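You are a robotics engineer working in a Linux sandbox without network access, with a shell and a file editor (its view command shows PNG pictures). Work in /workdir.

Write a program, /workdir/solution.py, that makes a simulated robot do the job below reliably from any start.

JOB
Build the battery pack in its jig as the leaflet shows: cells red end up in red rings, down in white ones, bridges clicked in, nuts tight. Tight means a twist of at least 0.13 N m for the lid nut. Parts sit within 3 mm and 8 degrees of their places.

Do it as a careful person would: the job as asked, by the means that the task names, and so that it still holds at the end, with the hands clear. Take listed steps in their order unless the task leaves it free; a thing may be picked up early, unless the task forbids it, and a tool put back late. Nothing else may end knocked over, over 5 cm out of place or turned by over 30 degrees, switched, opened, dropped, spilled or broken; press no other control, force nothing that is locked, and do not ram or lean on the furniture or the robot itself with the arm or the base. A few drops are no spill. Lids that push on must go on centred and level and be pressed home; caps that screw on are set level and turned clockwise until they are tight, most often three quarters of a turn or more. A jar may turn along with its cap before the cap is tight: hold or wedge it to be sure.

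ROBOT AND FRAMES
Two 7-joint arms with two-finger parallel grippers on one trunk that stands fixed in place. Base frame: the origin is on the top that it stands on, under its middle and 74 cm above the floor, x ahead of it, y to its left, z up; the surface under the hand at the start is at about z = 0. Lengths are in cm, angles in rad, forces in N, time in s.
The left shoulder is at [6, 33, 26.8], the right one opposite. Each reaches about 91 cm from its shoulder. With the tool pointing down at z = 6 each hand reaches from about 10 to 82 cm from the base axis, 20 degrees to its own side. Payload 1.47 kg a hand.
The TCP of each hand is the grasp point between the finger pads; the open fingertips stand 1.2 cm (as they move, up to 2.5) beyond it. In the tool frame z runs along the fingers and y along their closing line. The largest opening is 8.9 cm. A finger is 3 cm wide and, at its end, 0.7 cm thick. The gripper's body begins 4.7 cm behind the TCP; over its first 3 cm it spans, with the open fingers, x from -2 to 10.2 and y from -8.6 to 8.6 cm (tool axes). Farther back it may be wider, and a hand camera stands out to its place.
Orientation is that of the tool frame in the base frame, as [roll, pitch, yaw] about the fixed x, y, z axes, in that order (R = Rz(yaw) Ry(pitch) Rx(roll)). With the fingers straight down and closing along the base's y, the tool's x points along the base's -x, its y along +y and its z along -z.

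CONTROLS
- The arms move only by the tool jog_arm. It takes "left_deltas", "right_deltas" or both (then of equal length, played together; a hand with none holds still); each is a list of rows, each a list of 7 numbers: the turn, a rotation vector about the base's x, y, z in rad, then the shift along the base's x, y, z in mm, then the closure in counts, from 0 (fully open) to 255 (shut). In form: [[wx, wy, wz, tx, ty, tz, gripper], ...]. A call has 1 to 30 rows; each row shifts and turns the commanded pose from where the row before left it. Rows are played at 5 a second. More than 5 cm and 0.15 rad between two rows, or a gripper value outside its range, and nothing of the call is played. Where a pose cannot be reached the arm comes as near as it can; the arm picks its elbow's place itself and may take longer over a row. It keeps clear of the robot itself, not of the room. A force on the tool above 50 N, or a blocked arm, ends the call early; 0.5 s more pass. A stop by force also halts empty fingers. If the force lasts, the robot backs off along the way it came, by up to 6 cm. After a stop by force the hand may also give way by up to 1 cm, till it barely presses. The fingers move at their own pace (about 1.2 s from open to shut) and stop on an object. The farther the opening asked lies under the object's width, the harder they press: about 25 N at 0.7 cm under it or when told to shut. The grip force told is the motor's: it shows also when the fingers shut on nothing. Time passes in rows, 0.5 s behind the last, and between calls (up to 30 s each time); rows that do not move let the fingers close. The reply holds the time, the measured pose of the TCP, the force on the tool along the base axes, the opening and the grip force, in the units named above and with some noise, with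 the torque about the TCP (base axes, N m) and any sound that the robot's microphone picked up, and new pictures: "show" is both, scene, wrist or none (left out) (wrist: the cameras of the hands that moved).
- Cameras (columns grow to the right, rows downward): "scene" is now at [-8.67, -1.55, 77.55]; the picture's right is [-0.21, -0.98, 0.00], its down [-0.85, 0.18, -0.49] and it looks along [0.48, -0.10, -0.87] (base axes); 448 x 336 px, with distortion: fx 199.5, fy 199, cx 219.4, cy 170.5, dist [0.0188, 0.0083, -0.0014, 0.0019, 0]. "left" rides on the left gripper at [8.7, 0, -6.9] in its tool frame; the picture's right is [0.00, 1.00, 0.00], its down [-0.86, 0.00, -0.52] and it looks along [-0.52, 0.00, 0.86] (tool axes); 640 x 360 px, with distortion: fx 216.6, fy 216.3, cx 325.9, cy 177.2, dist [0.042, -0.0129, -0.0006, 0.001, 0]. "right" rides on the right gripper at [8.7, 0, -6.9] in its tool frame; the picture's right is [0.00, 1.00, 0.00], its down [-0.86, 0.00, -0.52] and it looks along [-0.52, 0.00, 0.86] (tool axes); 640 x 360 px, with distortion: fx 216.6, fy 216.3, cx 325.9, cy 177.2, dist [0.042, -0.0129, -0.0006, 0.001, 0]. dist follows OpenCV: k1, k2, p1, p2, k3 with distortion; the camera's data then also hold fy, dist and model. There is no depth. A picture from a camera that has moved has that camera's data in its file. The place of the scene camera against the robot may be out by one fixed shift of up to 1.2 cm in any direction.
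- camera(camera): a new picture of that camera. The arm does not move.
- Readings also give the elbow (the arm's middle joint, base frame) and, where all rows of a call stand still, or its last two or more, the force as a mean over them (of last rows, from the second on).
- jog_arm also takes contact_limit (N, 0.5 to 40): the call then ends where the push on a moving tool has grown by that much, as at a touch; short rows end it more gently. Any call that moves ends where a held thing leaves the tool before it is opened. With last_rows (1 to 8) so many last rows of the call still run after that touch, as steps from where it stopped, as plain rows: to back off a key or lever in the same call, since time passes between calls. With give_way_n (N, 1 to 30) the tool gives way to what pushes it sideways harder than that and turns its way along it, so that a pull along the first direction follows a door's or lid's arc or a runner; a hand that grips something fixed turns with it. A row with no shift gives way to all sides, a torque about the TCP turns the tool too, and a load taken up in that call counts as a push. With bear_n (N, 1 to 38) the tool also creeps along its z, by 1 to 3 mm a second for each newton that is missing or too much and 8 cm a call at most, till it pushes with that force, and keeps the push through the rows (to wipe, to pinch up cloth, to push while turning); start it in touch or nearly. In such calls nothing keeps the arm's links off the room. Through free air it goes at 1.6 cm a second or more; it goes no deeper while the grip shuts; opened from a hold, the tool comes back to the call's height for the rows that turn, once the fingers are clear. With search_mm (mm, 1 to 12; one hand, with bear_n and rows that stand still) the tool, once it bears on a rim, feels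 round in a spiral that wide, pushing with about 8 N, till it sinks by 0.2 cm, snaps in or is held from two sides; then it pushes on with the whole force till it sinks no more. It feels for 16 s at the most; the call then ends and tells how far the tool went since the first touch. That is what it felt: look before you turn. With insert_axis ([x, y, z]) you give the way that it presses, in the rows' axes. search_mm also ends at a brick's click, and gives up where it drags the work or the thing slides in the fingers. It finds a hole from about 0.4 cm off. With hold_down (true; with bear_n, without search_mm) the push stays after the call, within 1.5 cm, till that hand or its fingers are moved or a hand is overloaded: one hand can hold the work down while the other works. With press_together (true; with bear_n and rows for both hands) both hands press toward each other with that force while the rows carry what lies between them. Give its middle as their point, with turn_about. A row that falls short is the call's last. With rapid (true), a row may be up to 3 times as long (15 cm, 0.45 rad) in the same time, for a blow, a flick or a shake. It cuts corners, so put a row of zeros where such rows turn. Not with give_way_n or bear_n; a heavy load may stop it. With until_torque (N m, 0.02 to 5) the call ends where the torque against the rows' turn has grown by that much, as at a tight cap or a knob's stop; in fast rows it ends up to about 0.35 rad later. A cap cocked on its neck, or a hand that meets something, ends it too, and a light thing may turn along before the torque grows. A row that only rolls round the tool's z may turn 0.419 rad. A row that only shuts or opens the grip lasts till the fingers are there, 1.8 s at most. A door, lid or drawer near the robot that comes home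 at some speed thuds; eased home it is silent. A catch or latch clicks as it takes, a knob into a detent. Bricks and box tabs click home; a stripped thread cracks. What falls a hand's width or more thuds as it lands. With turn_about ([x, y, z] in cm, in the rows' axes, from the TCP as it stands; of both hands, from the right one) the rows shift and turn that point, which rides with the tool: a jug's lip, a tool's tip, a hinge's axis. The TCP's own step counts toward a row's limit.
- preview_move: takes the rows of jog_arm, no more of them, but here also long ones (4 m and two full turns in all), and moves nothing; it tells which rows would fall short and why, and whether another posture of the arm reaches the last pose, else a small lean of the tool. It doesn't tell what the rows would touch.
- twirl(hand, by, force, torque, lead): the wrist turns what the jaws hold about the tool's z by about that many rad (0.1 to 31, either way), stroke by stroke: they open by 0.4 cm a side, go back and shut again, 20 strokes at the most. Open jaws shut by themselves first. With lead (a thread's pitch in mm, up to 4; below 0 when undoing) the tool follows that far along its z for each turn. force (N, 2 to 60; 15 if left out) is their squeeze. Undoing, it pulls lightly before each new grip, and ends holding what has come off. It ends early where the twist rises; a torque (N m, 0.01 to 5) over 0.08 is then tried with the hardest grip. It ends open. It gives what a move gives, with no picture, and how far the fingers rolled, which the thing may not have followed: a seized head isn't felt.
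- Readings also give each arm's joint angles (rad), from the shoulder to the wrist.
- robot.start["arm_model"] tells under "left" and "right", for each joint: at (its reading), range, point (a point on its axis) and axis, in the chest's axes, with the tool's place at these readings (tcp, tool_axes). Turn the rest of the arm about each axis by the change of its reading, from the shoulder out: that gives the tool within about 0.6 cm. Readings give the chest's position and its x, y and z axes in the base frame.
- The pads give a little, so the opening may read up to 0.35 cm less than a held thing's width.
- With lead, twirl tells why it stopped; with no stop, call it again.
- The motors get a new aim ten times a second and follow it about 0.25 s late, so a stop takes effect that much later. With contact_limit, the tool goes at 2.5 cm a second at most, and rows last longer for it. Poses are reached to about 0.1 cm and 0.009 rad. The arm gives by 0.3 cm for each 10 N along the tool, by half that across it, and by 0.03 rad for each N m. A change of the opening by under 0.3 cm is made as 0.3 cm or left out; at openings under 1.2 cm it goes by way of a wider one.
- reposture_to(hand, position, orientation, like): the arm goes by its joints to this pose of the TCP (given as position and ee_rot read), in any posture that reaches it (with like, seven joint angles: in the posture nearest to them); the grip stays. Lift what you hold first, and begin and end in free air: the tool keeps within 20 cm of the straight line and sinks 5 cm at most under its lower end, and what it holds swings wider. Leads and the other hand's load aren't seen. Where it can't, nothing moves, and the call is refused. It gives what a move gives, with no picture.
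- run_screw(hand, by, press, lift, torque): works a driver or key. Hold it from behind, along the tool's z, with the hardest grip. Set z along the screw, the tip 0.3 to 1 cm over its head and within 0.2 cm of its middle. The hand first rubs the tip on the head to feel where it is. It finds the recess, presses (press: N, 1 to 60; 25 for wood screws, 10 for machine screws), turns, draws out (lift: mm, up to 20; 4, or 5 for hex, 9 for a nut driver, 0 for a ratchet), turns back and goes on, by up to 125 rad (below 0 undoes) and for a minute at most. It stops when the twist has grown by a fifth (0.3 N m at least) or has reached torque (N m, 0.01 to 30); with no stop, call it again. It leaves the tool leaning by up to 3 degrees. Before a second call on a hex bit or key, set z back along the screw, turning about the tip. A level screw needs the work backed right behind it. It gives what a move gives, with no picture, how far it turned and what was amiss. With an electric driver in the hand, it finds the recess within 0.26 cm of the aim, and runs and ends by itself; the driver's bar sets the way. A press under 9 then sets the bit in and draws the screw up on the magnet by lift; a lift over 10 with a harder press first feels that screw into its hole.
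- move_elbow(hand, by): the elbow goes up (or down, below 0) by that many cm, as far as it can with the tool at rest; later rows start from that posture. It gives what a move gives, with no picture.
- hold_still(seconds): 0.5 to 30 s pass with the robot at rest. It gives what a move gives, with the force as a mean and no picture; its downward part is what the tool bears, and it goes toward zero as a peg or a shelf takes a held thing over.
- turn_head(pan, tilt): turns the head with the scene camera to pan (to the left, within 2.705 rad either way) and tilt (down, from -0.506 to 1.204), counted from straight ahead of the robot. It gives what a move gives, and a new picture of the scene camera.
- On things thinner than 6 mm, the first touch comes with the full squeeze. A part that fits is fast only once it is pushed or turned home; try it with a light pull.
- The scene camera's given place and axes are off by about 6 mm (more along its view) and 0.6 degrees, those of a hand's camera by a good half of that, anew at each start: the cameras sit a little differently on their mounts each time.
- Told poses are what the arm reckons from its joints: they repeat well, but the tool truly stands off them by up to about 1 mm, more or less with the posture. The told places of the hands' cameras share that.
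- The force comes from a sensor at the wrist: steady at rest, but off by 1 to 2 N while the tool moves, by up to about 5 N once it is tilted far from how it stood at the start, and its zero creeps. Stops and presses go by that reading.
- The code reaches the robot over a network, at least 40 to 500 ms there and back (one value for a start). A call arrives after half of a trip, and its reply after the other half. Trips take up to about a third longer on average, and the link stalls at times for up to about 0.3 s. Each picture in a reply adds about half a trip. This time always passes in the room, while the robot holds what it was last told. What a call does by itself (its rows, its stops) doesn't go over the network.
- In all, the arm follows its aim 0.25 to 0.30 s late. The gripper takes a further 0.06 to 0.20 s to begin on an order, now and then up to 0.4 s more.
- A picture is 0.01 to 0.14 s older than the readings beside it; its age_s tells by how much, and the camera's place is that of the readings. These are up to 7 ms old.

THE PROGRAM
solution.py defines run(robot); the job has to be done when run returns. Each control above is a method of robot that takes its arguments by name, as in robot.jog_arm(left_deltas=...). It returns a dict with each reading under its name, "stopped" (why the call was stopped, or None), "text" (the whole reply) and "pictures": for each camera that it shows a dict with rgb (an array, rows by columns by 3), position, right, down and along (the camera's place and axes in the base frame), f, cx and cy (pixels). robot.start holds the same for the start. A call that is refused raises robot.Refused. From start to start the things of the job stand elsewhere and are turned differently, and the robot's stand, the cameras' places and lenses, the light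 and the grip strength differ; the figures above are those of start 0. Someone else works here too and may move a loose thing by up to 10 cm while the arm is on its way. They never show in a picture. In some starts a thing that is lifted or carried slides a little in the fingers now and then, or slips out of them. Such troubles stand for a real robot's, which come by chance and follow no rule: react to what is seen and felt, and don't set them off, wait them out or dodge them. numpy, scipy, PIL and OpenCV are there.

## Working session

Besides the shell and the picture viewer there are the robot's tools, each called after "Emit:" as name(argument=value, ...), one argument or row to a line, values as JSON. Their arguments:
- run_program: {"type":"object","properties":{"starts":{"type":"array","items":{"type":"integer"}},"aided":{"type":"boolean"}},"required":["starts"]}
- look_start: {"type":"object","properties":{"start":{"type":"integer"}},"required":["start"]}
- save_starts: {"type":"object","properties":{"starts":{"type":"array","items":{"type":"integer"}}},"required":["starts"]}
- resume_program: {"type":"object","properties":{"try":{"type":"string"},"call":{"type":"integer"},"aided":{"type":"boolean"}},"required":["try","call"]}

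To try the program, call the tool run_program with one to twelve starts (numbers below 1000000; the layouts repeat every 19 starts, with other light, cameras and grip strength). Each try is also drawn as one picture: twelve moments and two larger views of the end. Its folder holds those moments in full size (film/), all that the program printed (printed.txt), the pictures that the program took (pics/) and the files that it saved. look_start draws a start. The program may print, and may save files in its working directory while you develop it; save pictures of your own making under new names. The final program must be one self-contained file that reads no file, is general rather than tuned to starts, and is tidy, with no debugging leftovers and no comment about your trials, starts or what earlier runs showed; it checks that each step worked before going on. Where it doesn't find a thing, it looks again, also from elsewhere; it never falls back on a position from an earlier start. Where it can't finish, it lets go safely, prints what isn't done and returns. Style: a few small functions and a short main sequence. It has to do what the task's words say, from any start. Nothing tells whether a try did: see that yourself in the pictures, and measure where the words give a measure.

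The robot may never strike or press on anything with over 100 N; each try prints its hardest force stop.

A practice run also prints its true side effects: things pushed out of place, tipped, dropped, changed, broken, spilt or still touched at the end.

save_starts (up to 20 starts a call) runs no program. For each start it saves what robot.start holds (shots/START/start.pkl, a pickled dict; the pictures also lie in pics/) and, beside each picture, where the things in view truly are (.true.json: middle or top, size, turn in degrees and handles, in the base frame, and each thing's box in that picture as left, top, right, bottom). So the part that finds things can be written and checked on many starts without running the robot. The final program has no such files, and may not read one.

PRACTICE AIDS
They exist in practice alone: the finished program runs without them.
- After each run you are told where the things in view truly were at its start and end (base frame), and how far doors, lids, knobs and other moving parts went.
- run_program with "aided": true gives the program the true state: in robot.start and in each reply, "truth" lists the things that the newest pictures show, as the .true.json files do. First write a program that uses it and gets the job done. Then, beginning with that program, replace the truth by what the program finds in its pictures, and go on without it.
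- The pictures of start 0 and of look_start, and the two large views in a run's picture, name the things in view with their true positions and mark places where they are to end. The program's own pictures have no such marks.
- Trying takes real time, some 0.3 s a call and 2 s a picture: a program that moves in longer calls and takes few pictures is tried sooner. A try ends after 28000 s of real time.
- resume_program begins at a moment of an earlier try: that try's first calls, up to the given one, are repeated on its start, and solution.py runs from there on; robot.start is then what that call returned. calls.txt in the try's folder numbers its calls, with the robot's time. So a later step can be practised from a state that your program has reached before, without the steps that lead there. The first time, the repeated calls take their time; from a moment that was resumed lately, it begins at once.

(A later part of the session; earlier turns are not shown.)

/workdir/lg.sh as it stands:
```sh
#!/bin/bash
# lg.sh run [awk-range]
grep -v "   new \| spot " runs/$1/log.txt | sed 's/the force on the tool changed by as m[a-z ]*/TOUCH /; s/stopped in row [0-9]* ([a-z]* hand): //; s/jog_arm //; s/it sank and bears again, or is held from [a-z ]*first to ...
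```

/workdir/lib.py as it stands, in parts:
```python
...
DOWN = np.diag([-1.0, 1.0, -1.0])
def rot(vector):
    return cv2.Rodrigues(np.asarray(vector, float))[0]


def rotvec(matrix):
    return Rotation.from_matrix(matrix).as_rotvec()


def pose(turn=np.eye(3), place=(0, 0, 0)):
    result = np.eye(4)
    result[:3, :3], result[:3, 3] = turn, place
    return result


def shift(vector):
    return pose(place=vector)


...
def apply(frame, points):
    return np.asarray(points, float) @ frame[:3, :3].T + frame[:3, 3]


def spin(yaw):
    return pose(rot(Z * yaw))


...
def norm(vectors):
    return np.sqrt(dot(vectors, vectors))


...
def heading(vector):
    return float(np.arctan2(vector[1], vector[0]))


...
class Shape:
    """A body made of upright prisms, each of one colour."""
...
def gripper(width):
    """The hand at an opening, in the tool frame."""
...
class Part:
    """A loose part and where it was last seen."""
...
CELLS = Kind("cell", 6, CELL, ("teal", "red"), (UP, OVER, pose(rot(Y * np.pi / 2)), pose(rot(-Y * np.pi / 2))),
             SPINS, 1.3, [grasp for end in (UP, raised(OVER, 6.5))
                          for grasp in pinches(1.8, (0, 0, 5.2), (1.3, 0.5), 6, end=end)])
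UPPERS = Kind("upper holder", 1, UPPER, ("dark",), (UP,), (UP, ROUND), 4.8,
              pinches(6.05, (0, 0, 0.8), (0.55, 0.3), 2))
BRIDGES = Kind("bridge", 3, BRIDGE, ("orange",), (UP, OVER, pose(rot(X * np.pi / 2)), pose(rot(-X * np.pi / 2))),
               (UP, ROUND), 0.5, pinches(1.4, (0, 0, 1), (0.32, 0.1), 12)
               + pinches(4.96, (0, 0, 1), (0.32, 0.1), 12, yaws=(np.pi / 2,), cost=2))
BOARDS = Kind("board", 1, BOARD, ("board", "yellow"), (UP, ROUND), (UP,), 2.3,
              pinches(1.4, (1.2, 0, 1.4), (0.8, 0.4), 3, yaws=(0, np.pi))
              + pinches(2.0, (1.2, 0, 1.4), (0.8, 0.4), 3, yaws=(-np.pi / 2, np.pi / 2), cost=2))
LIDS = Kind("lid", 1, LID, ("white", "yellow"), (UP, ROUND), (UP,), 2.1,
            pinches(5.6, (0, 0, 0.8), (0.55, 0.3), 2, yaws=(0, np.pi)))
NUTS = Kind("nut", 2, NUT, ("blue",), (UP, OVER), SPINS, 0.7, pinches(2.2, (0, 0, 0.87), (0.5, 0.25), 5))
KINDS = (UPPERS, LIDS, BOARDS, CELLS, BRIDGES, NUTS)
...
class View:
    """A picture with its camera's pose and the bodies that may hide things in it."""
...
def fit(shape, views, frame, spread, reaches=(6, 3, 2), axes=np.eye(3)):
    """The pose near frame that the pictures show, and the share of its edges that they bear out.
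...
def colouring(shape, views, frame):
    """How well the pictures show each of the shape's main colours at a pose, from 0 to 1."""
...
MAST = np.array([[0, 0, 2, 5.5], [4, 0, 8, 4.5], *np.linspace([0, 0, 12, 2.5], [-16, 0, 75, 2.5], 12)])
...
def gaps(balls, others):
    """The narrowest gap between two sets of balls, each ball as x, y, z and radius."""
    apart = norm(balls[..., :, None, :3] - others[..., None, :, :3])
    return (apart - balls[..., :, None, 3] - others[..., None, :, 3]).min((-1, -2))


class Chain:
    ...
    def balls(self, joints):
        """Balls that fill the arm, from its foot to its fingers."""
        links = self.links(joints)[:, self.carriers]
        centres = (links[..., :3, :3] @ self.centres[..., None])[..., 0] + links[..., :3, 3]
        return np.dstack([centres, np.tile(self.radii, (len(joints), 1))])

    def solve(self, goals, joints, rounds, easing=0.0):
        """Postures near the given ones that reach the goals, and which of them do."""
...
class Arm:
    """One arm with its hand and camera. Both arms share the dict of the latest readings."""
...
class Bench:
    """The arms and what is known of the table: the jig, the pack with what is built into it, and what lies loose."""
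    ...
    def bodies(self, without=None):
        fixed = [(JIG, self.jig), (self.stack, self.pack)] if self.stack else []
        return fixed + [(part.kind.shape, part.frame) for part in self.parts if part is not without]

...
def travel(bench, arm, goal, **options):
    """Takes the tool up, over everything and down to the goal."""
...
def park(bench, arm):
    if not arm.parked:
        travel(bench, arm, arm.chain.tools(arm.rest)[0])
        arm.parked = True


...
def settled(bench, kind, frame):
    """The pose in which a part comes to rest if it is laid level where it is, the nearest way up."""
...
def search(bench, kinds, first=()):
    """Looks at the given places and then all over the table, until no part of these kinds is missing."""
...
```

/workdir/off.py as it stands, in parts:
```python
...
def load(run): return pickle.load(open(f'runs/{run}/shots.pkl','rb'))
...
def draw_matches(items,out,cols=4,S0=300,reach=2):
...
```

```bash
cd /workdir && ./lg.sh 013_start40 | tail -45; cat runs/013_start40/calls.txt | tail -30 | cut -c1-250; ls runs/013_start40
```

```text
 194.0 #61 travel TROUBLE the arm fell short of a pose
 194.0 #61 attempt TROUBLE the arm fell short of a pose
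 194.0 #61 recover
 195.6 #62 plan None
 195.6 #62 plan None
 195.6 #62 plan_handover right cost 6.9 g3.4 w1.8 lean 0,52 yaw 91,93 from [19.14 24.84 0.89]
 199.6 #63 travel TROUBLE the arm fell short of a pose
 199.6 #63 attempt TROUBLE the arm fell short of a pose
 199.6 #63 recover
 200.8 #64 plan None
 200.8 #64 plan None
 200.8 #64 plan_handover right cost 6.9 g3.4 w1.8 lean 0,52 yaw 91,93 from [19.14 24.84 0.89]
 204.3 #65 travel TROUBLE the arm fell short of a pose
 204.3 #65 attempt TROUBLE the arm fell short of a pose
 204.3 #65 recover
 205.5 #66 plan None
 205.5 #66 plan None
 205.5 #66 plan_handover right cost 6.9 g3.4 w1.8 lean 0,52 yaw 91,93 from [19.14 24.84 0.89]
 209.3 #67 travel TROUBLE the arm fell short of a pose
 209.3 #67 attempt TROUBLE the arm fell short of a pose
 209.3 #67 recover
 210.6 #68 plan None
 210.6 #68 plan None
 210.6 #68 plan_handover right cost 6.9 g3.4 w1.8 lean 0,52 yaw 91,93 from [19.14 24.84 0.89]
 215.2 #69 travel TROUBLE the arm fell short of a pose
 215.2 #69 attempt TROUBLE the arm fell short of a pose
 215.2 #69 recover
 216.3 #70 plan None
 216.3 #70 plan None
 216.3 #70 plan_handover right cost 6.9 g3.4 w1.8 lean 0,52 yaw 91,93 from [19.14 24.84 0.89]
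 220.4 #71 travel TROUBLE the arm fell short of a pose
 220.4 #71 attempt TROUBLE the arm fell short of a pose
 220.4 #71 recover
 221.6 #72 plan None
 221.6 #72 plan None
 221.6 #72 plan_handover right cost 6.9 g3.4 w1.8 lean 0,52 yaw 91,93 from [19.14 24.84 0.89]
 226.3 #73 travel TROUBLE the arm fell short of a pose
 226.3 #73 attempt TROUBLE the arm fell short of a pose
 226.3 #73 recover
 227.5 #74 plan None
 227.5 #74 plan None
 227.5 #74 plan_handover right cost 6.9 g3.4 w1.8 lean 0,52 yaw 91,93 from [19.14 24.84 0.89]
 232.5 #75 travel TROUBLE the arm fell short of a pose
 232.5 #75 attempt TROUBLE the arm fell short of a pose
 232.5 #75 recover
48 154.9 s jog_arm
49 156.8 s jog_arm
50 158.4 s jog_arm
51 161.5 s jog_arm
52 163.7 s jog_arm
53 164.9 s jog_arm
54 167.4 s jog_arm
55 170.7 s jog_arm
56 172.3 s jog_arm
57 174.0 s jog_arm
58 176.2 s jog_arm
59 185.8 s jog_arm
60 187.1 s jog_arm
61 194.0 s jog_arm
62 195.6 s jog_arm
63 199.6 s jog_arm
64 200.8 s jog_arm
65 204.3 s jog_arm
66 205.5 s jog_arm
67 209.3 s jog_arm
68 210.6 s jog_arm
69 215.2 s jog_arm
70 216.3 s jog_arm
71 220.4 s jog_arm
72 221.6 s jog_arm
73 226.3 s jog_arm
74 227.5 s jog_arm
75 232.5 s jog_arm
76 233.7 s jog_arm
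77 240.2 s jog_arm
calls.txt
film
film.png
log.txt
pics
printed.txt
solution.py
v10.pkl
v11.pkl
v12.pkl
v18.pkl
v2.pkl
v22.pkl
v23.pkl
v29.pkl
v3.pkl
v35.pkl
v36.pkl
v4.pkl
v42.pkl
v46.pkl
v47.pkl
v51.pkl
v58.pkl
v7.pkl
v9.pkl
```

```bash
cd /workdir && cat truth_all.txt | grep -A22 "== start 2\b" | head -30; grep -c . truth_all.txt; head -3 truth_all.txt
```

```text
== start 2 [40.75, 21.92, 28.22] [37.64, -10.71, 30.37] [-3.142, 0.0, -3.141] [3.141, 0.0, 3.142] [-0.058, 1.063] [0.02, -0.0, 26.77]
   battery pack l [55.8, -6.2, 13.3] [42.0, 19.3, 26.5] -97.0 0 [0.0, 26.5]
   contact bridge [8.8, -13.7, 0.7] [1.4, 5.0, 1.4] 134.0 0 [0.0, 1.4]
   contact bridge [19.9, -22.8, 1.5] [1.4, 5.0, 1.4] -166.0 0 [0.8, 2.2]
   contact bridge [24.4, -37.0, 1.5] [1.4, 5.0, 1.4] 77.0 0 [0.8, 2.2]
   lid nut        [34.6, -1.2, 1.5] [2.2, 2.2, 1.3] -77.0 0 [0.8, 2.1]
   lid nut        [35.1, -16.2, 1.5] [2.2, 2.2, 1.3] -151.0 0 [0.8, 2.1]
   lower cell hol [28.5, -9.5, 6.1] [12.4, 6.1, 10.7] -90.0 0 [0.8, 11.5]
   pack cell      [19.0, 24.9, 0.9] [1.8, 1.8, 6.5] 0.0 90 [-0.4, 2.2]
   pack cell      [22.3, 3.0, 4.1] [1.8, 1.8, 6.5] -90.0 180 [0.8, 7.3]
   pack cell      [22.3, 7.5, 4.1] [1.8, 1.8, 6.5] -90.0 0 [0.8, 7.3]
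   pack cell      [27.8, 3.0, 4.1] [1.8, 1.8, 6.5] -90.0 180 [0.8, 7.3]
   pack cell      [27.8, 7.5, 4.1] [1.8, 1.8, 6.5] -90.0 0 [0.8, 7.3]
   pack cell      [27.8, 12.0, 4.1] [1.8, 1.8, 6.5] -90.0 180 [0.8, 7.3]
   pack lid       [36.5, -26.5, 1.5] [12.6, 5.6, 1.4] -90.0 0 [0.8, 2.2]
   protection boa [29.5, -38.3, 1.9] [12.2, 4.0, 2.2] 93.0 0 [0.8, 3.0]
   upper cell hol [37.4, 18.3, 2.1] [12.8, 6.1, 2.5] -98.0 0 [0.8, 3.3]
== start 3 [40.66, 22.09, 25.45] [44.55, -12.55, 27.91] [-3.142, 0.0, 3.141] [3.141, 0.0, 3.141] [-0.101, 1.154] [-0.01, 0.02, 26.82]
   battery pack l [54.5, -1.7, 13.3] [42.0, 19.3, 26.5] -85.0 0 [0.0, 26.5]
   contact bridge [17.4, -11.5, 1.3] [1.4, 5.0, 1.4] -87.0 9 [0.2, 2.4]
   contact bridge [21.8, -29.3, 1.5] [1.4, 5.0, 1.4] -16.0 0 [0.8, 2.2]
   contact bridge [22.4, -1.5, 1.5] [1.4, 5.0, 1.4] 27.0 0 [0.8, 2.2]
   lid nut        [34.3, -2.7, 1.5] [2.2, 2.2, 1.3] 159.0 0 [0.8, 2.1]
323
== start 0 [40.88, 21.7, 30.83] [37.59, -11.23, 32.42] [-3.141, 0.0, -3.14] [-3.142, 0.002, -3.14] [-0.208, 1.056] [0.0, 0.0, 26.81]
   battery assemb [33.5, -4.5, 1.1] [60.0, 24.0, 2.2] -90.0 0 [0.0, 2.2]
   contact bridge [22.3, -10.8, 1.5] [1.4, 5.0, 1.4] -168.0 0 [0.8, 2.2]
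```

View /workdir/runs/013_start40/film.png

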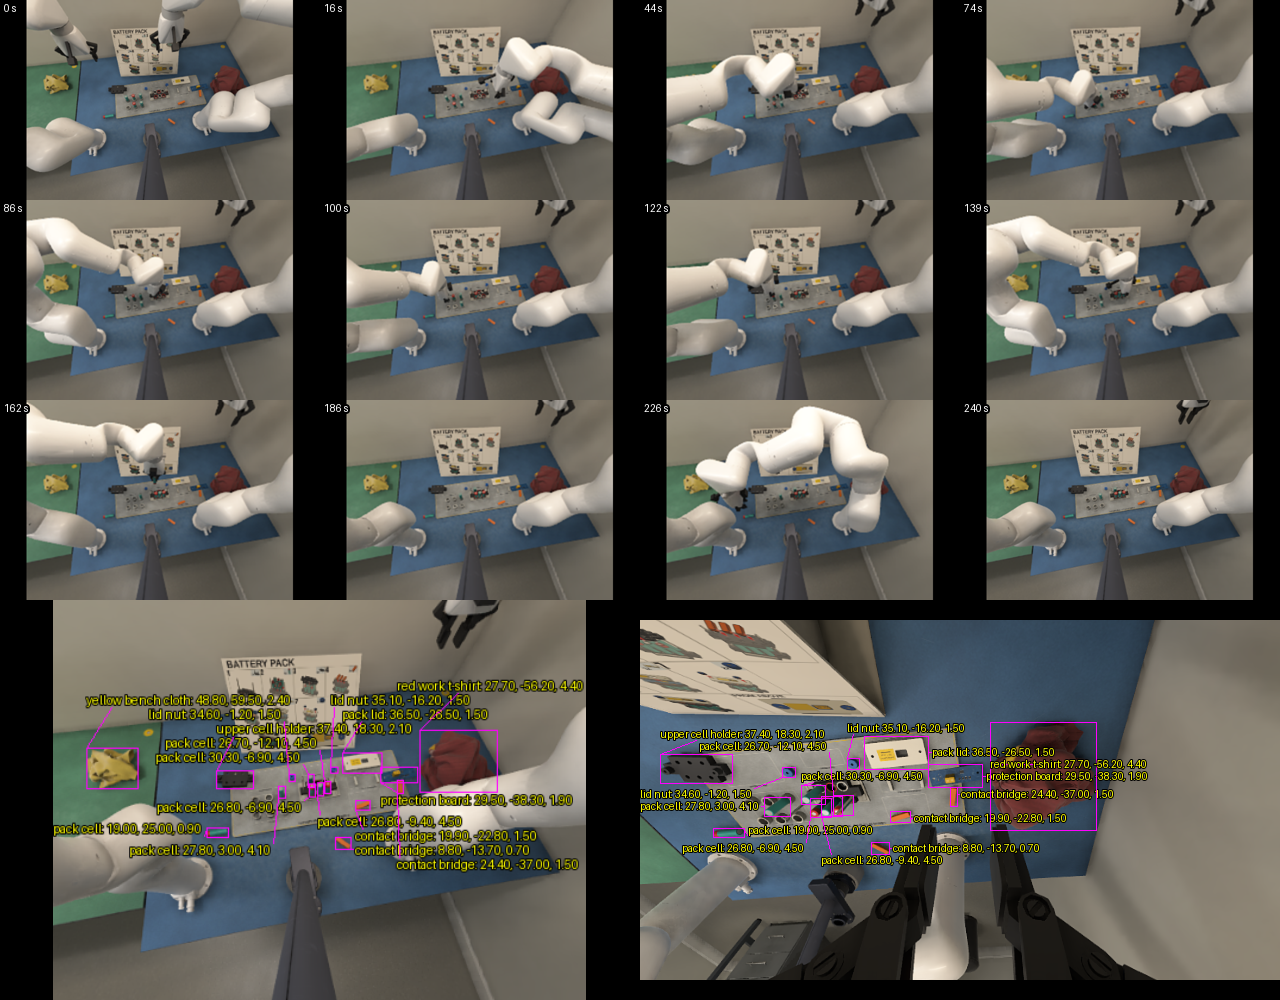

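```bash
cd /workdir && ./lg.sh 013_start40 | head -70; ls runs/013_start40/film
```

```text
 20.6 #6 right reposture_to {} None [ 21.35 -17.6 21.21] F [ 0. -0.1 -0.2] w 8.87
 22.5 #7 calibrate right True [28.48 -9.47] -90.11 [ 0.16 -0.22 0.2 ] [-0.25 -0.22 0.16]
 43.9 #11 calibrate left True [28.61 -9.62] -90.02 [0.37 0. 0.38] [0.09 0.44 0.04]
 43.9 #11 search
 43.9 #11 plan left cost 0.4 g0.0 w1.8 lean 0,0 yaw 45,45 from [22.38 7.42 4.05]
 66.5 #12 refresh True [0.05 0. ] [0.11, 0.18, 0.2, 0.25] cell [22.42 7.43 4.05] t0 y-90.3 err [ 0.12 -0.07 -0.05] t0 y-90.0
 75.2 #16 grip 1.81
 80.0 #18 inspect [-0.03 0.04 -0.01] [ 0.18 -0.26 0. ] 0.55 cell [26.93 -7.08 16.72] t0 y-135.5 err [ 0.13 -0.08 0.02] t0 y-90.0
 82.3 #19 line_up pack [28.58 -9.61] -90.03 0.78 resid [-0.01 0.02]
 85.8 #20 left {'cl': 7} TOUCH [26.74 -6.99 7.68] F [-0.2 -0.3 0.6] w 1.81
 85.8 #20 lower 0.04
 89.5 #22 CONFIRMED 0.84 0.82 cell [26.83 -7. 4.45] t0 y-90.0 err [ 0.03 -0.1 -0.05] t0 y-90.0
 89.5 #22 plan left cost 0.6 g0.0 w1.8 lean 0,0 yaw 93,90 from [27.9 11.97 4.05]
 93.1 #23 refresh True [0.15 0. ] [0.84, 0.82, 0.84, 0.83] cell [27.94 11.82 4.05] t180 y-86.9 err [ 0.14 -0.18 -0.05] t180 y-90.0
 101.3 #27 grip 1.81
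 106.5 #29 inspect [-0.03 0.07 0.23] [0.05 0.52 0. ] 0.69 cell [26.94 -9.65 16.49] t180 y-90.0 err [ 0.04 -0.25 -0.21] t180 y-93.0
 111.2 #32 line_up pack [28.58 -9.61] -89.82 0.7 resid [0.04 0.03]
 115.2 #33 left {'cl': 7} TOUCH [26.73 -9.67 7.66] F [-0.4 -0.8 1. ] w 1.81
 115.2 #33 lower -0.21
 118.8 #35 CONFIRMED 0.77 0.8 cell [26.83 -9.61 4.45] t180 y-89.8 err [ 0.03 -0.21 -0.05] t180 y-93.0
 118.8 #35 plan left cost 0.5 g0.0 w1.8 lean 0,0 yaw 91,90 from [27.89 7.42 4.05]
 122.4 #36 refresh True [0.02 0.01] [0.04, 0.23, 0.26, 0.29] cell [27.9 7.44 4.05] t0 y-89.6 err [ 0.1 -0.06 -0.05] t0 y-90.0
 131.3 #40 grip 1.81
 136.4 #42 inspect [-0.04 0.11 -0.01] [ 0.15 -0.48 0. ] 0.52 cell [ 26.92 -12.24 16.71] t1 y-89.8 err [ 0.02 -0.04 0.01] t0 y-90.0
 138.7 #43 line_up pack [28.56 -9.6 ] -90.03 0.64 resid [-0.02 0.02]
 142.1 #44 left {'cl': 7} TOUCH [ 26.7 -12.24 7.6 ] F [-0.5 -0.4 0.7] w 1.81
 142.1 #44 lower 0.07
 145.6 #46 CONFIRMED 0.79 0.68 cell [ 26.8 -12.2 4.45] t0 y-90.0 err [ 0.1 -0.1 -0.05] t0 y-90.0
 145.6 #46 plan left cost 0.5 g0.0 w1.8 lean 0,0 yaw -14,-15 from [22.35 2.96 4.05]
 150.8 #47 refresh True [0.09 0.01] [0.79, 0.78, 0.79, 0.78] cell [22.27 2.94 4.05] t180 y-89.4 err [-0.03 -0.06 -0.05] t180 y-90.0
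 156.8 #49 grip 1.84
 161.5 #51 inspect [ 0.01 -0.01 0.18] [ 0.06 -0.22 -0. ] 0.71 cell [30.35 -6.93 16.51] t180 y165.0 err [ 0.05 -0.03 -0.19] t180 y-91.0
 164.9 #53 line_up pack [28.54 -9.59] -90.04 0.76 resid [0. 0.]
 167.4 #54 left {'cl': 7} TOUCH [30.3 -7.05 8.76] F [-1.2 0. -0.3] w 1.84
 167.4 #54 lower 1.02
 170.7 #55 left {'bear_n': 9, 'search_mm': 4} SANK: [-0.07, 0.11, -1.17] [30.29 -6.93 7.58] F [-0.6 -0.3 0.7] w 1.84
 172.3 #56 left {'cl': 7} TOUCH [30.31 -6.97 7.58] F [-0.5 -0.3 0.4] w 1.84
 172.3 #56 lower -0.16
 176.2 #58 CONFIRMED 0.62 0.95 cell [30.29 -6.99 4.45] t180 y-90.0 err [-0.01 -0.09 -0.05] t180 y-90.0
 176.2 #58 plan None
 176.2 #58 plan None
 176.2 #58 plan_handover right cost 6.9 g3.4 w1.8 lean 0,52 yaw 91,93 from [19.14 24.84 0.89]
 194.0 #61 travel TROUBLE the arm fell short of a pose
 194.0 #61 attempt TROUBLE the arm fell short of a pose
 194.0 #61 recover
 195.6 #62 plan None
 195.6 #62 plan None
 195.6 #62 plan_handover right cost 6.9 g3.4 w1.8 lean 0,52 yaw 91,93 from [19.14 24.84 0.89]
 199.6 #63 travel TROUBLE the arm fell short of a pose
 199.6 #63 attempt TROUBLE the arm fell short of a pose
 199.6 #63 recover
 200.8 #64 plan None
 200.8 #64 plan None
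 200.8 #64 plan_handover right cost 6.9 g3.4 w1.8 lean 0,52 yaw 91,93 from [19.14 24.84 0.89]
 204.3 #65 travel TROUBLE the arm fell short of a pose
 204.3 #65 attempt TROUBLE the arm fell short of a pose
 204.3 #65 recover
 205.5 #66 plan None
 205.5 #66 plan None
 205.5 #66 plan_handover right cost 6.9 g3.4 w1.8 lean 0,52 yaw 91,93 from [19.14 24.84 0.89]
 209.3 #67 travel TROUBLE the arm fell short of a pose
 209.3 #67 attempt TROUBLE the arm fell short of a pose
 209.3 #67 recover
 210.6 #68 plan None
 210.6 #68 plan None
 210.6 #68 plan_handover right cost 6.9 g3.4 w1.8 lean 0,52 yaw 91,93 from [19.14 24.84 0.89]
 215.2 #69 travel TROUBLE the arm fell short of a pose
 215.2 #69 attempt TROUBLE the arm fell short of a pose
 215.2 #69 recover
 216.3 #70 plan None
00_0s.png
01_16s.png
02_44s.png
03_74s.png
04_86s.png
05_100s.png
06_122s.png
07_139s.png
08_162s.png
09_186s.png
10_226s.png
11_240s.png
```

```bash
cd /workdir
cat > solution.py <<'EOF'
import sys; sys.path.insert(0,'/workdir')
from lib import *
import pickle
def run(robot):
    b=Bench(robot); L,R=b.arms; out=[]
    b.jig=b.pack=shift((28.5,-9.5,.8))@spin(-np.pi/2)
    park(b,L); park(b,R)
    def T(x,y,z,yaw,tilt=0): return pose(rot(Z*np.radians(yaw+180))@DOWN@rot(Y*tilt),(x,y,z))
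    def prev(arm,a,c):
        t=arm.tool; rows=[np.r_[rotvec(a[:3,:3]@t[:3,:3].T),(a-t)[:3,3]*10,0].tolist()]+[np.r_[0,0,0,(c-a)[:3,3]*10/25,0].tolist()]*25
        r=robot.preview_move(**{arm.side+'_deltas':rows})
        out.append(dict(side=arm.side,a=a,c=c,q=arm.joints,qo=arm.other.joints,r={k:v for k,v in r.items() if k!='pictures'}))
    for arm,sg in ((R,1),(L,-1)):
        for yaw in (91,0,180,-90):
            travel(b,arm,T(32,sg*15,17,sg*yaw))
            for z in (2,8,17):
                prev(arm,T(30,sg*25,z,sg*yaw),T(10,sg*25,z,sg*yaw))
            for z in (2,12):
                prev(arm,T(25,sg*2,z,sg*yaw),T(5,sg*2,z,sg*yaw))
        park(b,arm)
    pickle.dump((out,{k:v for k,v in robot.start.items() if k!='pictures'}),open('prev.pkl','wb'))
    print(out[1]['r']['text'][:600])
EOF
```

```text
(no output)
```

Emit:
run_program(
  starts=[2],
)

```text
start 2: the program ran to its end; ended at 82 s after 56 calls; force stops 0; side effects: none; picture: runs/014_start2/film.png
truly, at the start (base frame, cm): pack cell middle [19.0, 24.9, 0.9], turned 0.0 degrees; pack cell middle [22.3, 7.5, 4.1], turned -90.0 degrees; pack cell middle [22.3, 3.0, 4.1], turned -90.0 degrees; pack cell middle [27.8, 12.0, 4.1], turned -90.0 degrees; pack cell middle [27.8, 7.5, 4.1], turned -90.0 degrees; pack cell middle [27.8, 3.0, 4.1], turned -90.0 degrees; upper cell holder middle [37.4, 18.3, 2.1], turned -98.0 degrees; protection board middle [29.5, -38.3, 1.9], turned 93.0 degrees; pack lid middle [36.5, -26.5, 1.5], turned -90.0 degrees; contact bridge middle [19.9, -22.8, 1.5], turned -166.0 degrees; contact bridge middle [8.8, -13.7, 0.7], turned 134.0 degrees; contact bridge middle [24.4, -37.0, 1.5], turned 77.0 degrees; lid nut middle [34.6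, -1.2, 1.5], turned -77.0 degrees; lid nut middle [35.1, -16.2, 1.5], turned -151.0 degrees; battery pack leaflet middle [55.8, -6.2, 13.3], turned -97.0 degrees; lower cell holder middle [28.5, -9.5, 6.1], turned -90.0 degrees
truly, at the end (base frame, cm): pack cell middle [19.0, 24.9, 0.9], turned 0.0 degrees; pack cell middle [22.3, 7.5, 4.1], turned -90.0 degrees; pack cell middle [22.3, 3.0, 4.1], turned -90.0 degrees; pack cell middle [27.8, 12.0, 4.1], turned -90.0 degrees; pack cell middle [27.8, 7.5, 4.1], turned -90.0 degrees; pack cell middle [27.8, 3.0, 4.1], turned -90.0 degrees; upper cell holder middle [37.4, 18.3, 2.1], turned -98.0 degrees; protection board middle [29.5, -38.3, 1.9], turned 93.0 degrees; pack lid middle [36.5, -26.5, 1.5], turned -90.0 degrees; contact bridge middle [19.9, -22.8, 1.5], turned -166.0 degrees; contact bridge middle [8.8, -13.7, 0.7], turned 134.0 degrees; contact bridge middle [24.4, -37.0, 1.5], turned 77.0 degrees; lid nut middle [34.6, -1.2, 1.5], turned -77.0 degrees; lid nut middle [35.1, -16.2, 1.5], turned -151.0 degrees; red work t-shirt middle [27.7, -56.2, 4.4], its own corners (two of the hem, then the upper outer ends) [[18.3, -57.0, 0.3], [28.7, -54.4, 0.2], [19.6, -68.7, 1.2], [20.9, -50.3, 0.1]], the middle of its top edge [38.6, -59.4, 0.4], 12% lying open; yellow bench cloth middle [48.8, 59.5, 2.4], its own corners [[55.2, 62.3, 0.2], [55.7, 53.5, 2.1], [42.9, 52.1, 1.4], [55.3, 70.6, 0.1]], 17% lying open
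right hand would fall short: row 18, 19, 20, 21, 22, 23, 24, 25, 26 (row 18: the arm would meet the other arm; short by 0.6 cm and 0.0 rad; no clear posture reaches the last pose from here)
```

```bash
cd /workdir && cat > t24.py <<'EOF'
from lib import *
import pickle,re
np.set_printoptions(precision=1,suppress=True,linewidth=200)
out,st=pickle.load(open('runs/014_start2/prev.pkl','rb'))
A={k:Arm(None,k,st) for k in('left','right')}
for o in out:
    t=o['r']['text']; m=re.search(r'row (\d+): ([^;]*); short by ([\d.]+)',t); a=A[o['side']]; ot=A['left' if o['side']=='right' else 'right']
    s=f"{o['side']} {o['a'][:3,3]} yaw {np.degrees(heading(o['a'][:3,0])):.0f}: "
    if not m: print(s,t[:60]); continue
    k=int(m[1])-1; T=o['a']+(o['c']-o['a'])*max(k-float(m[3])/.8,0)/25; q=a.chain.solve(T[None],o['q'],20)[0]
    B=a.chain.balls(q)[0]; O=np.vstack([MAST,ot.chain.balls(o['qo'])[0]])
    G=norm(B[6:,None,:3]-O[None,:,:3])-B[6:,None,3]-O[None,:,3]; i,j=np.unravel_index(G.argmin(),G.shape)
    print(s,m[1],m[2],m[3],'x',round(T[0,3],1),f'gap {G.min():.1f} own {i+6} other {j-len(MAST)}', 'self',gaps(B[15:],B[:8]).round(1))
print(ot.chain.balls(o['qo'])[0][:9])
EOF
python3 t24.py
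```

```text
right [30. 25.  2.] yaw 91:  19 the arm would meet the other arm 0.8 x 16.4 gap 0.3 own 16 other 3 self 29.8
right [30. 25.  8.] yaw 91:  18 the arm would meet the other arm 0.6 x 17.0 gap 0.9 own 16 other 3 self 30.0
right [30. 25. 17.] yaw 91:  14 the arm would meet the other arm 0.4 x 20.0 gap 1.8 own 18 other 3 self 30.8
right [25.  2.  2.] yaw 91:  18 the arm would meet the robot's body 0.3 x 11.7 gap -3.3 own 18 other -13 self 16.3
right [25.  2. 12.] yaw 91:  23 the arm would meet the robot's body 0.4 x 7.8 gap -1.1 own 21 other -13 self 17.3
right [30. 25.  2.] yaw -0:  20 the arm would meet the other arm 0.8 x 15.6 gap -0.5 own 16 other 3 self 29.8
right [30. 25.  8.] yaw -0:  19 the arm would meet the other arm 0.8 x 16.4 gap 0.4 own 16 other 3 self 29.9
right [30. 25. 17.] yaw -0:  17 the arm would meet the other arm 0.8 x 18.0 gap 1.7 own 17 other 3 self 30.7
right [25.  2.  2.] yaw -0:  23 the arm would meet the robot's body 0.3 x 7.7 gap -4.5 own 19 other -13 self 16.1
right [25.  2. 12.] yaw -0:  every row is in reach
right [30. 25.  2.] yaw 180:  19 the arm would meet the other arm 0.5 x 16.1 gap -0.2 own 20 other 1 self 29.8
right [30. 25.  8.] yaw 180:  19 the arm would meet the other arm 0.4 x 16.0 gap -0.2 own 20 other 2 self 30.0
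right [30. 25. 17.] yaw 180:  11 the arm would meet the other arm 1.0 x 23.0 gap 0.3 own 20 other 3 self 31.1
right [25.  2.  2.] yaw 180:  17 the arm would meet the robot's body 0.9 x 13.1 gap -4.8 own 20 other -13 self 15.6
right [25.  2. 12.] yaw 180:  21 the arm would meet the robot's body 0.8 x 9.8 gap -1.7 own 20 other -11 self 16.5
right [30. 25.  2.] yaw -90:  19 the arm would meet the other arm 0.8 x 16.4 gap 0.3 own 16 other 3 self 29.9
right [30. 25.  8.] yaw -90:  18 the arm would meet the other arm 0.3 x 16.7 gap 0.7 own 16 other 3 self 30.0
right [30. 25. 17.] yaw -90:  14 the arm would meet the other arm 0.4 x 20.0 gap 1.8 own 19 other 3 self 30.8
right [25.  2.  2.] yaw -90:  19 the arm would meet the robot's body 1.0 x 11.6 gap -3.4 own 19 other -13 self 15.6
right [25.  2. 12.] yaw -90:  23 the arm would meet the robot's body 0.3 x 7.7 gap -1.2 own 21 other -13 self 17.2
left [ 30. -25.   2.] yaw -91:  19 the arm would meet the robot's body 0.6 x 16.2 gap 1.3 own 19 other 1 self 29.9
left [ 30. -25.   8.] yaw -91:  21 the arm would meet the robot's body 0.8 x 14.8 gap 0.4 own 20 other 2 self 29.9
left [ 30. -25.  17.] yaw -91:  20 the arm would meet the other arm 0.5 x 15.3 gap -1.6 own 20 other 3 self 30.5
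left [25. -2.  2.] yaw -91:  18 the arm would meet the robot's body 0.4 x 11.8 gap -3.2 own 19 other -13 self 15.3
left [25. -2. 12.] yaw -91:  23 the arm would meet the robot's body 0.6 x 8.0 gap -1.0 own 21 other -13 self 16.3
left [ 30. -25.   2.] yaw -0:  20 the arm would meet the robot's body 0.8 x 15.6 gap 1.3 own 19 other 1 self 29.8
left [ 30. -25.   8.] yaw -0:  20 the arm would meet the robot's body 0.6 x 15.4 gap 1.2 own 19 other 2 self 29.9
left [ 30. -25.  17.] yaw -0:  21 the arm would meet the other arm 0.5 x 14.5 gap 0.9 own 19 other 4 self 30.5
left [25. -2.  2.] yaw -0:  23 the arm would meet the robot's body 0.4 x 7.8 gap -4.4 own 18 other -13 self 15.5
left [25. -2. 12.] yaw -0:  every row is in reach
left [ 30. -25.   2.] yaw 180:  19 the arm would meet the robot's body 0.6 x 16.2 gap -0.2 own 20 other 1 self 29.9
left [ 30. -25.   8.] yaw 180:  20 the arm would meet the robot's body 0.6 x 15.4 gap -0.3 own 20 other 2 self 30.0
left [ 30. -25.  17.] yaw 180:  16 the arm would meet the other arm 0.9 x 18.9 gap 1.2 own 20 other 4 self 30.8
left [25. -2.  2.] yaw 180:  16 the arm would meet the robot's body 0.3 x 13.3 gap -4.8 own 20 other -13 self 14.6
left [25. -2. 12.] yaw 180:  21 the arm would meet the robot's body 0.9 x 9.9 gap -1.6 own 20 other -11 self 15.4
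left [ 30. -25.   2.] yaw 90:  20 the arm would meet the robot's body 0.4 x 15.2 gap 0.6 own 18 other 1 self 29.8
left [ 30. -25.   8.] yaw 90:  21 the arm would meet the robot's body 0.8 x 14.8 gap 0.4 own 18 other 2 self 29.9
left [ 30. -25.  17.] yaw 90:  20 the arm would meet the other arm 0.7 x 15.5 gap 1.4 own 18 other 4 self 30.5
left [25. -2.  2.] yaw 90:  18 the arm would meet the robot's body 0.4 x 11.8 gap -3.2 own 18 other -13 self 16.6
left [25. -2. 12.] yaw 90:  23 the arm would meet the robot's body 0.5 x 7.9 gap -1.1 own 21 other -13 self 17.9
[[  6.  -33.    2.7   5.5]
 [  6.  -33.    9.4   5.5]
 [  6.  -33.   16.1   5.5]
 [  9.9 -36.9  26.8   5.3]
 [  6.  -33.   26.8   5.3]
 [  2.1 -29.1  26.8   5.3]
 [  2.3 -36.7  37.2   6. ]
 [ -0.5 -39.5  45.1   6. ]
 [ -3.3 -42.3  52.9   6. ]]
```

```bash
cd /workdir && ./lg.sh 013_start43 | awk '/upper/{f=1} f' | cut -c1-150 | head -90
```

```text
 235.0 #80 refresh True [0.02 0.01] [0.57, 0.92, 0.93, 0.93] upper holder [37.61 20.54 2.03] t9 y150.0 err [ 0.01 -0.16 0.03] t10 y150.0
 243.1 #84 grip 6.08
 248.7 #86 inspect [ 0.05 0.07 -0.01] [-0.51 0.46 -0.18] 0.82 upper holder [26.38 -9.61 14.94] t1 y90.0 err [-0.12 -0.11 -0.06] t1 y90.0
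 250.6 #87 line_up pack [33.45 -9.66] -89.96 0.61 resid [0.03 0.02]
 252.9 #88 left {'cl': 7} TOUCH [33.55 -9.68 13.57] F [0.2 0.7 0.3] w 6.08
 252.9 #88 lower 4.50
 257.7 #89 left {'bear_n': 9, 'search_mm': 4} SANK: [-0.09, 0.06, -4.55] [33.47 -9.62 9.04] F [1. 0.3 0.7] w 6.08
 259.3 #90 left {'cl': 7} TOUCH [33.46 -9.66 9.05] F [0.8 0.1 0.5] w 6.08
 259.3 #90 lower -0.02
 262.4 #92 CONFIRMED 0.85 0.99 upper holder [33.45 -9.66 7.95] t0 y-90.0 err [-0.05 -0.16 -0.05] t0 y90.0
 262.4 #92 plan left cost 1.8 g0.0 w1.4 lean 0,0 yaw 163,-180 from [ 24.39 -10.6 1.5 ]
 268.0 #93 refresh True [0.13 0.01] [0.65, 0.42, 0.42, 0.53] bridge [ 24.46 -10.72 1.5 ] t0 y164.2 err [-0.04 -0.12 0. ] t0 y74.0
 276.1 #97 grip 1.4
 280.3 #99 inspect [-0. -0.12 0. ] [-0.01 -0.9 -0.16] 0.77 bridge [33.48 -7.21 14.21] t1 y-0.3 err [-0.02 -0.11 0.01] t1 y89.0
 285.5 #103 line_up pack [33.49 -9.65] -89.84 0.66 resid [ 0.03 -0.02]
 288.2 #104 left {'cl': 5} TOUCH [33.57 -7.01 11.01] F [0.8 0. 0.5] w 1.4
 288.2 #104 lower 0.13
 290.1 #105 left {'bear_n': 20} None heard: snap [33.58 -6.99 10.87] F [-3.4 5.4 18.5] w 1.4
 293.8 #107 CONFIRMED 0.86 0.92 bridge [33.48 -7.05 8.4 ] t0 y0.2 err [-0.02 -0.15 0. ] t0 y90.0
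 293.8 #107 plan left cost 1.3 g0.0 w1.4 lean 0,0 yaw -175,-180 from [ 24.31 -16.89 1.5 ]
 297.2 #108 refresh True [0.29 0.13] [0.51, 0.39, 0.42, 0.4] bridge [ 24.61 -16.97 1.31] t7 y5.8 err [ 0.21 -0.07 -0.19] t0 y-84.0
 304.2 #111 grip 1.4
 308.5 #113 inspect [ 0. -0.06 -0.08] [-0.01 -0.05 -0.1 ] 0.58 bridge [33.46 -9.72 14.28] t0 y0.4 err [ 0.16 -0.02 -0.12] t7 y-90.0
 313.7 #117 line_up pack [33.49 -9.64] -90.13 0.64 resid [-0.02 -0.02]
 315.8 #118 left {'cl': 5} TOUCH [33.56 -9.63 11.38] F [ 1.1 -0.1 0.3] w 1.4
 315.8 #118 lower 0.56
 334.6 #120 left {'bear_n': 20, 'search_mm': 3} None the left tool went since the first touch: [-0.01, 0.24, -0.17] [33.64 -9.45 10.77] F [ 1.2 -1.4 5
 336.7 #121 inspect [ 0. -0. 0.18] [-0. -0.42 -0.02] 0.69 bridge [33.49 -9.48 13.61] t1 y0.6 err [ 0.19 -0.08 -0.49] t1 y-90.0
 340.9 #124 line_up pack [33.48 -9.61] -89.98 0.63 resid [-0.01 -0. ]
 343.6 #125 left {'cl': 5} TOUCH [33.54 -9.6 10.98] F [ 1.1 -0.1 0.3] w 1.4
 343.6 #125 lower -0.03
 362.4 #127 left {'bear_n': 20, 'search_mm': 3} None the left tool went since the first touch: [0.17, 0.25, -0.15] [33.77 -9.52 10.79] F [-0.6 0.4 5.7
 364.5 #128 inspect [-0. -0.03 -0.06] [-0.01 -0.22 -0.04] 0.69 bridge [33.48 -9.67 14.06] t1 y0.4 err [ 0.18 -0.07 -0.44] t0 y-90.0
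 366.7 #129 line_up pack [33.53 -9.58] -89.87 0.64 resid [-0.03 -0. ]
 369.4 #130 left {'cl': 5} TOUCH [33.65 -9.56 10.96] F [ 0.9 -0.3 0.4] w 1.4
 369.4 #130 lower 0.01
 388.2 #132 left {'bear_n': 20, 'search_mm': 3} None the left tool went since the first touch: [0.17, 0.28, -0.14] [33.95 -9.49 10.81] F [-1.1 0.6 6.9
 388.2 #132 attempt TROUBLE a bridge did not go into its place
 388.2 #132 recover
 388.2 #132 set_down
 395.5 #134 left {'cl': 4} TOUCH [41.06 5.47 3.64] F [ 1.3 -0.4 0. ] w 1.4
 400.6 #137 plan left cost 1.2 g0.0 w1.4 lean 0,0 yaw -150,-180 from [40.99 5.33 1.5 ]
 403.2 #138 refresh True [0.08 0.01] [0.64, 0.73, 0.74, 0.86] bridge [41.07 5.33 1.5 ] t0 y29.3 err [0.27 0.03 0. ] t0 y-60.0
 409.7 #141 grip 1.4
 414.5 #143 inspect [ 0.01 -0.04 0.32] [-0. -0.86 -0.03] 0.82 bridge [33.44 -9.62 13.87] t1 y0.2 err [ 0.24 -0.12 -0.33] t1 y-90.0
 416.6 #144 line_up pack [33.52 -9.58] -89.89 0.63 resid [ 0.01 -0.02]
 419.2 #145 left {'cl': 5} TOUCH [33.65 -9.52 11.32] F [1.1 0.2 0.4] w 1.4
 419.2 #145 lower 0.09
 438.0 #147 left {'bear_n': 20, 'search_mm': 3} None the left tool went since the first touch: [0.01, 0.27, -0.26] [33.73 -9.45 11.02] F [ 4. -1.7 5.9
 440.1 #148 inspect [ 0. -0.01 0. ] [ 0. -0.1 0.03] 0.74 bridge [33.27 -9.41 13.82] t1 y0.2 err [ 0.17 -0.11 -0.38] t2 y-90.0
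 442.1 #149 line_up pack [33.5 -9.65] -90.09 0.63 resid [-0. -0.03]
 444.8 #150 left {'cl': 5} TOUCH [33.53 -9.64 11.32] F [ 0.9 -0.1 0.2] w 1.4
 444.8 #150 lower 0.09
 455.2 #152 left {'bear_n': 20, 'search_mm': 3} SANK: [0.24, 0.34, -0.38] heard: snap [33.9 -9.52 10.9 ] F [0.1 0.1 2.9] w 1.4
 458.6 #154 CONFIRMED 0.85 0.94 bridge [33.5 -9.65 8.4 ] t0 y-0.1 err [-0.1 -0.15 0. ] t0 y-91.0
 458.6 #154 plan left cost 2.5 g0.0 w1.4 lean 10,0 yaw 170,180 from [ 25.79 -21.66 1.4 ]
 462.0 #155 refresh True [0.2 0.18] [0.6, 0.39, 0.4, 0.52] bridge [ 25.91 -21.69 1.5 ] t0 y-11.4 err [ 0.01 -0.09 0. ] t0 y-100.0
 469.7 #158 grip 1.4
 474.1 #160 inspect [ 0. -0.11 0.1 ] [-0.01 -0.12 -0.16] 0.79 bridge [ 33.46 -12.43 14.06] t1 y0.1 err [-0.04 -0.13 -0.04] t0 y-90.0
 478.5 #163 line_up pack [33.54 -9.66] -90.29 0.57 resid [-0.04 -0.01]
 481.3 #164 left {'cl': 5} TOUCH [ 33.54 -12.19 11.04] F [0.7 0.3 0.7] w 1.4
 481.3 #164 lower 0.05
 483.2 #165 left {'bear_n': 20} None heard: snap [ 33.54 -12.24 10.89] F [-3.6 8.8 20.2] w 1.4
 486.9 #167 CONFIRMED 0.9 0.92 bridge [ 33.53 -12.26 8.4 ] t0 y-0.3 err [-0.07 -0.06 0. ] t0 y-90.0
 486.9 #167 plan left cost 0.5 g0.0 w1.4 lean 0,0 yaw -90,-90 from [ 34.26 -26.52 2.9 ]
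 491.9 #168 refresh True [0.14 0. ] [0.38, 0.72, 0.72, 0.73] board [ 34.26 -26.65 2.9 ] t0 y-89.9 err [-0.04 -0.15 -0. ] t0 y-90.0
 501.4 #173 grip 1.4
 506.5 #175 inspect [ 0. -0.01 -0.05] [-0.02 -0.18 0.23] 0.82 board [26.57 -9.64 14.61] t0 y-90.7 err [-0.03 -0.14 0.01] t1 y-91.0
 509.8 #177 line_up pack [33.52 -9.74] -90.31 0.52 resid [-0. -0.]
 514.2 #178 left {'cl': 7} TOUCH [ 33.57 -10.92 12.27] F [0.6 0. 0.4] w 1.4
 514.2 #178 lower 0.06
 517.8 #180 CONFIRMED 0.73 0.7 board [33.52 -9.74 10.3 ] t0 y-90.3 err [-0.08 -0.14 -0. ] t0 y-90.0
 517.8 #180 plan left cost 1.4 g0.0 w5.6 lean 0,0 yaw -63,-90 from [ 43.14 -25.6 1.5 ]
 522.5 #181 refresh True [0.2 0.01] [0.73, 0.82, 0.88, 0.88] lid [ 43.19 -25.8 1.5 ] t0 y-63.4 err [-0.01 -0.2 0. ] t0 y-63.0
 530.5 #185 grip 5.6
 535.9 #187 inspect [-0.01 0.03 0.01] [-0.08 -0.02 -0.02] 0.75 lid [26.5 -9.69 14.27] t1 y-90.2 err [ 0. -0.19 -0.03] t1 y-90.0
 538.2 #188 line_up pack [33.54 -9.77] -90.40 0.57 resid [-0.04 -0.04]
 542.6 #189 left {'cl': 7} TOUCH [33.53 -9.77 11.84] F [0.5 0.2 0.4] w 5.6
 542.6 #189 lower 0.02
 545.8 #191 CONFIRMED 0.89 0.98 lid [33.54 -9.77 10.1 ] t0 y-90.4 err [ 0.04 -0.17 0. ] t0 y-90.0
```

```bash
cd /workdir && cat >> off.py <<'EOF'
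KN={k.name:k for k in KINDS}
NAMES = {CELLS: 'pack cell', UPPERS: 'upper cell holder', BRIDGES: 'contact bridge', BOARDS: 'protection board', LIDS: 'pack lid', NUTS: 'lid nut'}
class B0(Bench):
    def __init__(s): s.built=[]
def state(run,n):
    st=pickle.load(open(f'runs/{run}/v{n}.pkl','rb')); pic=dict(st['pic'],rgb=cv2.imdecode(st['pic']['rgb'],1))
    b=B0(); b.jig,b.pack=st['jig'],st['pack']; b.stack=st['stack'] and Shape(*st['stack']); b.parts=[Part(KN[k],f) for k,f in st['parts']]
    v=View(pic,st['mount'],st['grey']); v.hand=[(gripper(round(st['width'],1)),st['tool'])]; v.scene=b.bodies()
    return st,b,v
def nearest_part(b,st): return min(b.parts,key=lambda p:norm((p.middle-st['tool'][:3,3])[:2]))
def true_of(st,kind,frame):
    m=apply(frame,kind.shape.middle); T=[t for t in st['truth'] or [] if t['name']==NAMES[kind]]
    return min(T,key=lambda t:norm(m-t['centre'])) if T else None
EOF
cat > t25.py <<'EOF'
from off import *
items=[]
for run,n in [('013_start43',93),('013_start43',108),('013_start43',138),('013_start43',155),('013_start52',102),('013_start39',86)]:
    st,b,v=state(run,n); p=nearest_part(b,st); v.scene=b.bodies(p)
    f=p.frame
    for r in ((8,5),(2,2)): f,s=fit(p.kind.shape,[v],settled(b,p.kind,f),(.6,.6,0,0,0,.25),r)
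    print(run,n,p.kind.name,apply(f,p.kind.shape.middle),true_of(st,p.kind,f)['centre'],s,colouring(p.kind.shape,[v],f))
    items.append((v,p.kind.shape,f,f'{n} {s:.2f}'))
draw_matches(items,'v/a.png',3,420)
EOF
python3 t25.py
```

```text
013_start43 93 bridge [ 24.459 -10.717   1.5  ] [24.5, -10.6, 1.5] 0.8209690675636686 0.7486207904269787
013_start43 108 bridge [ 24.657 -16.978   1.5  ] [24.4, -16.9, 1.5] 0.6969864484103794 0.7209419494904298
013_start43 138 bridge [41.085  5.325  1.5  ] [40.8, 5.3, 1.5] 0.7490467861330076 0.9419366037614382
013_start43 155 bridge [ 25.902 -21.699   1.5  ] [25.9, -21.6, 1.5] 0.7530573448269388 0.5817244662143713
013_start52 102 bridge [ 27.245 -19.756   1.5  ] [27.3, -19.7, 1.5] 0.7443231501477637 0.9615663456961353
013_start39 86 upper holder [43.658 16.696  2.14 ] [43.7, 16.8, 2.1] 0.7655302639596212 0.9807896883774856
```

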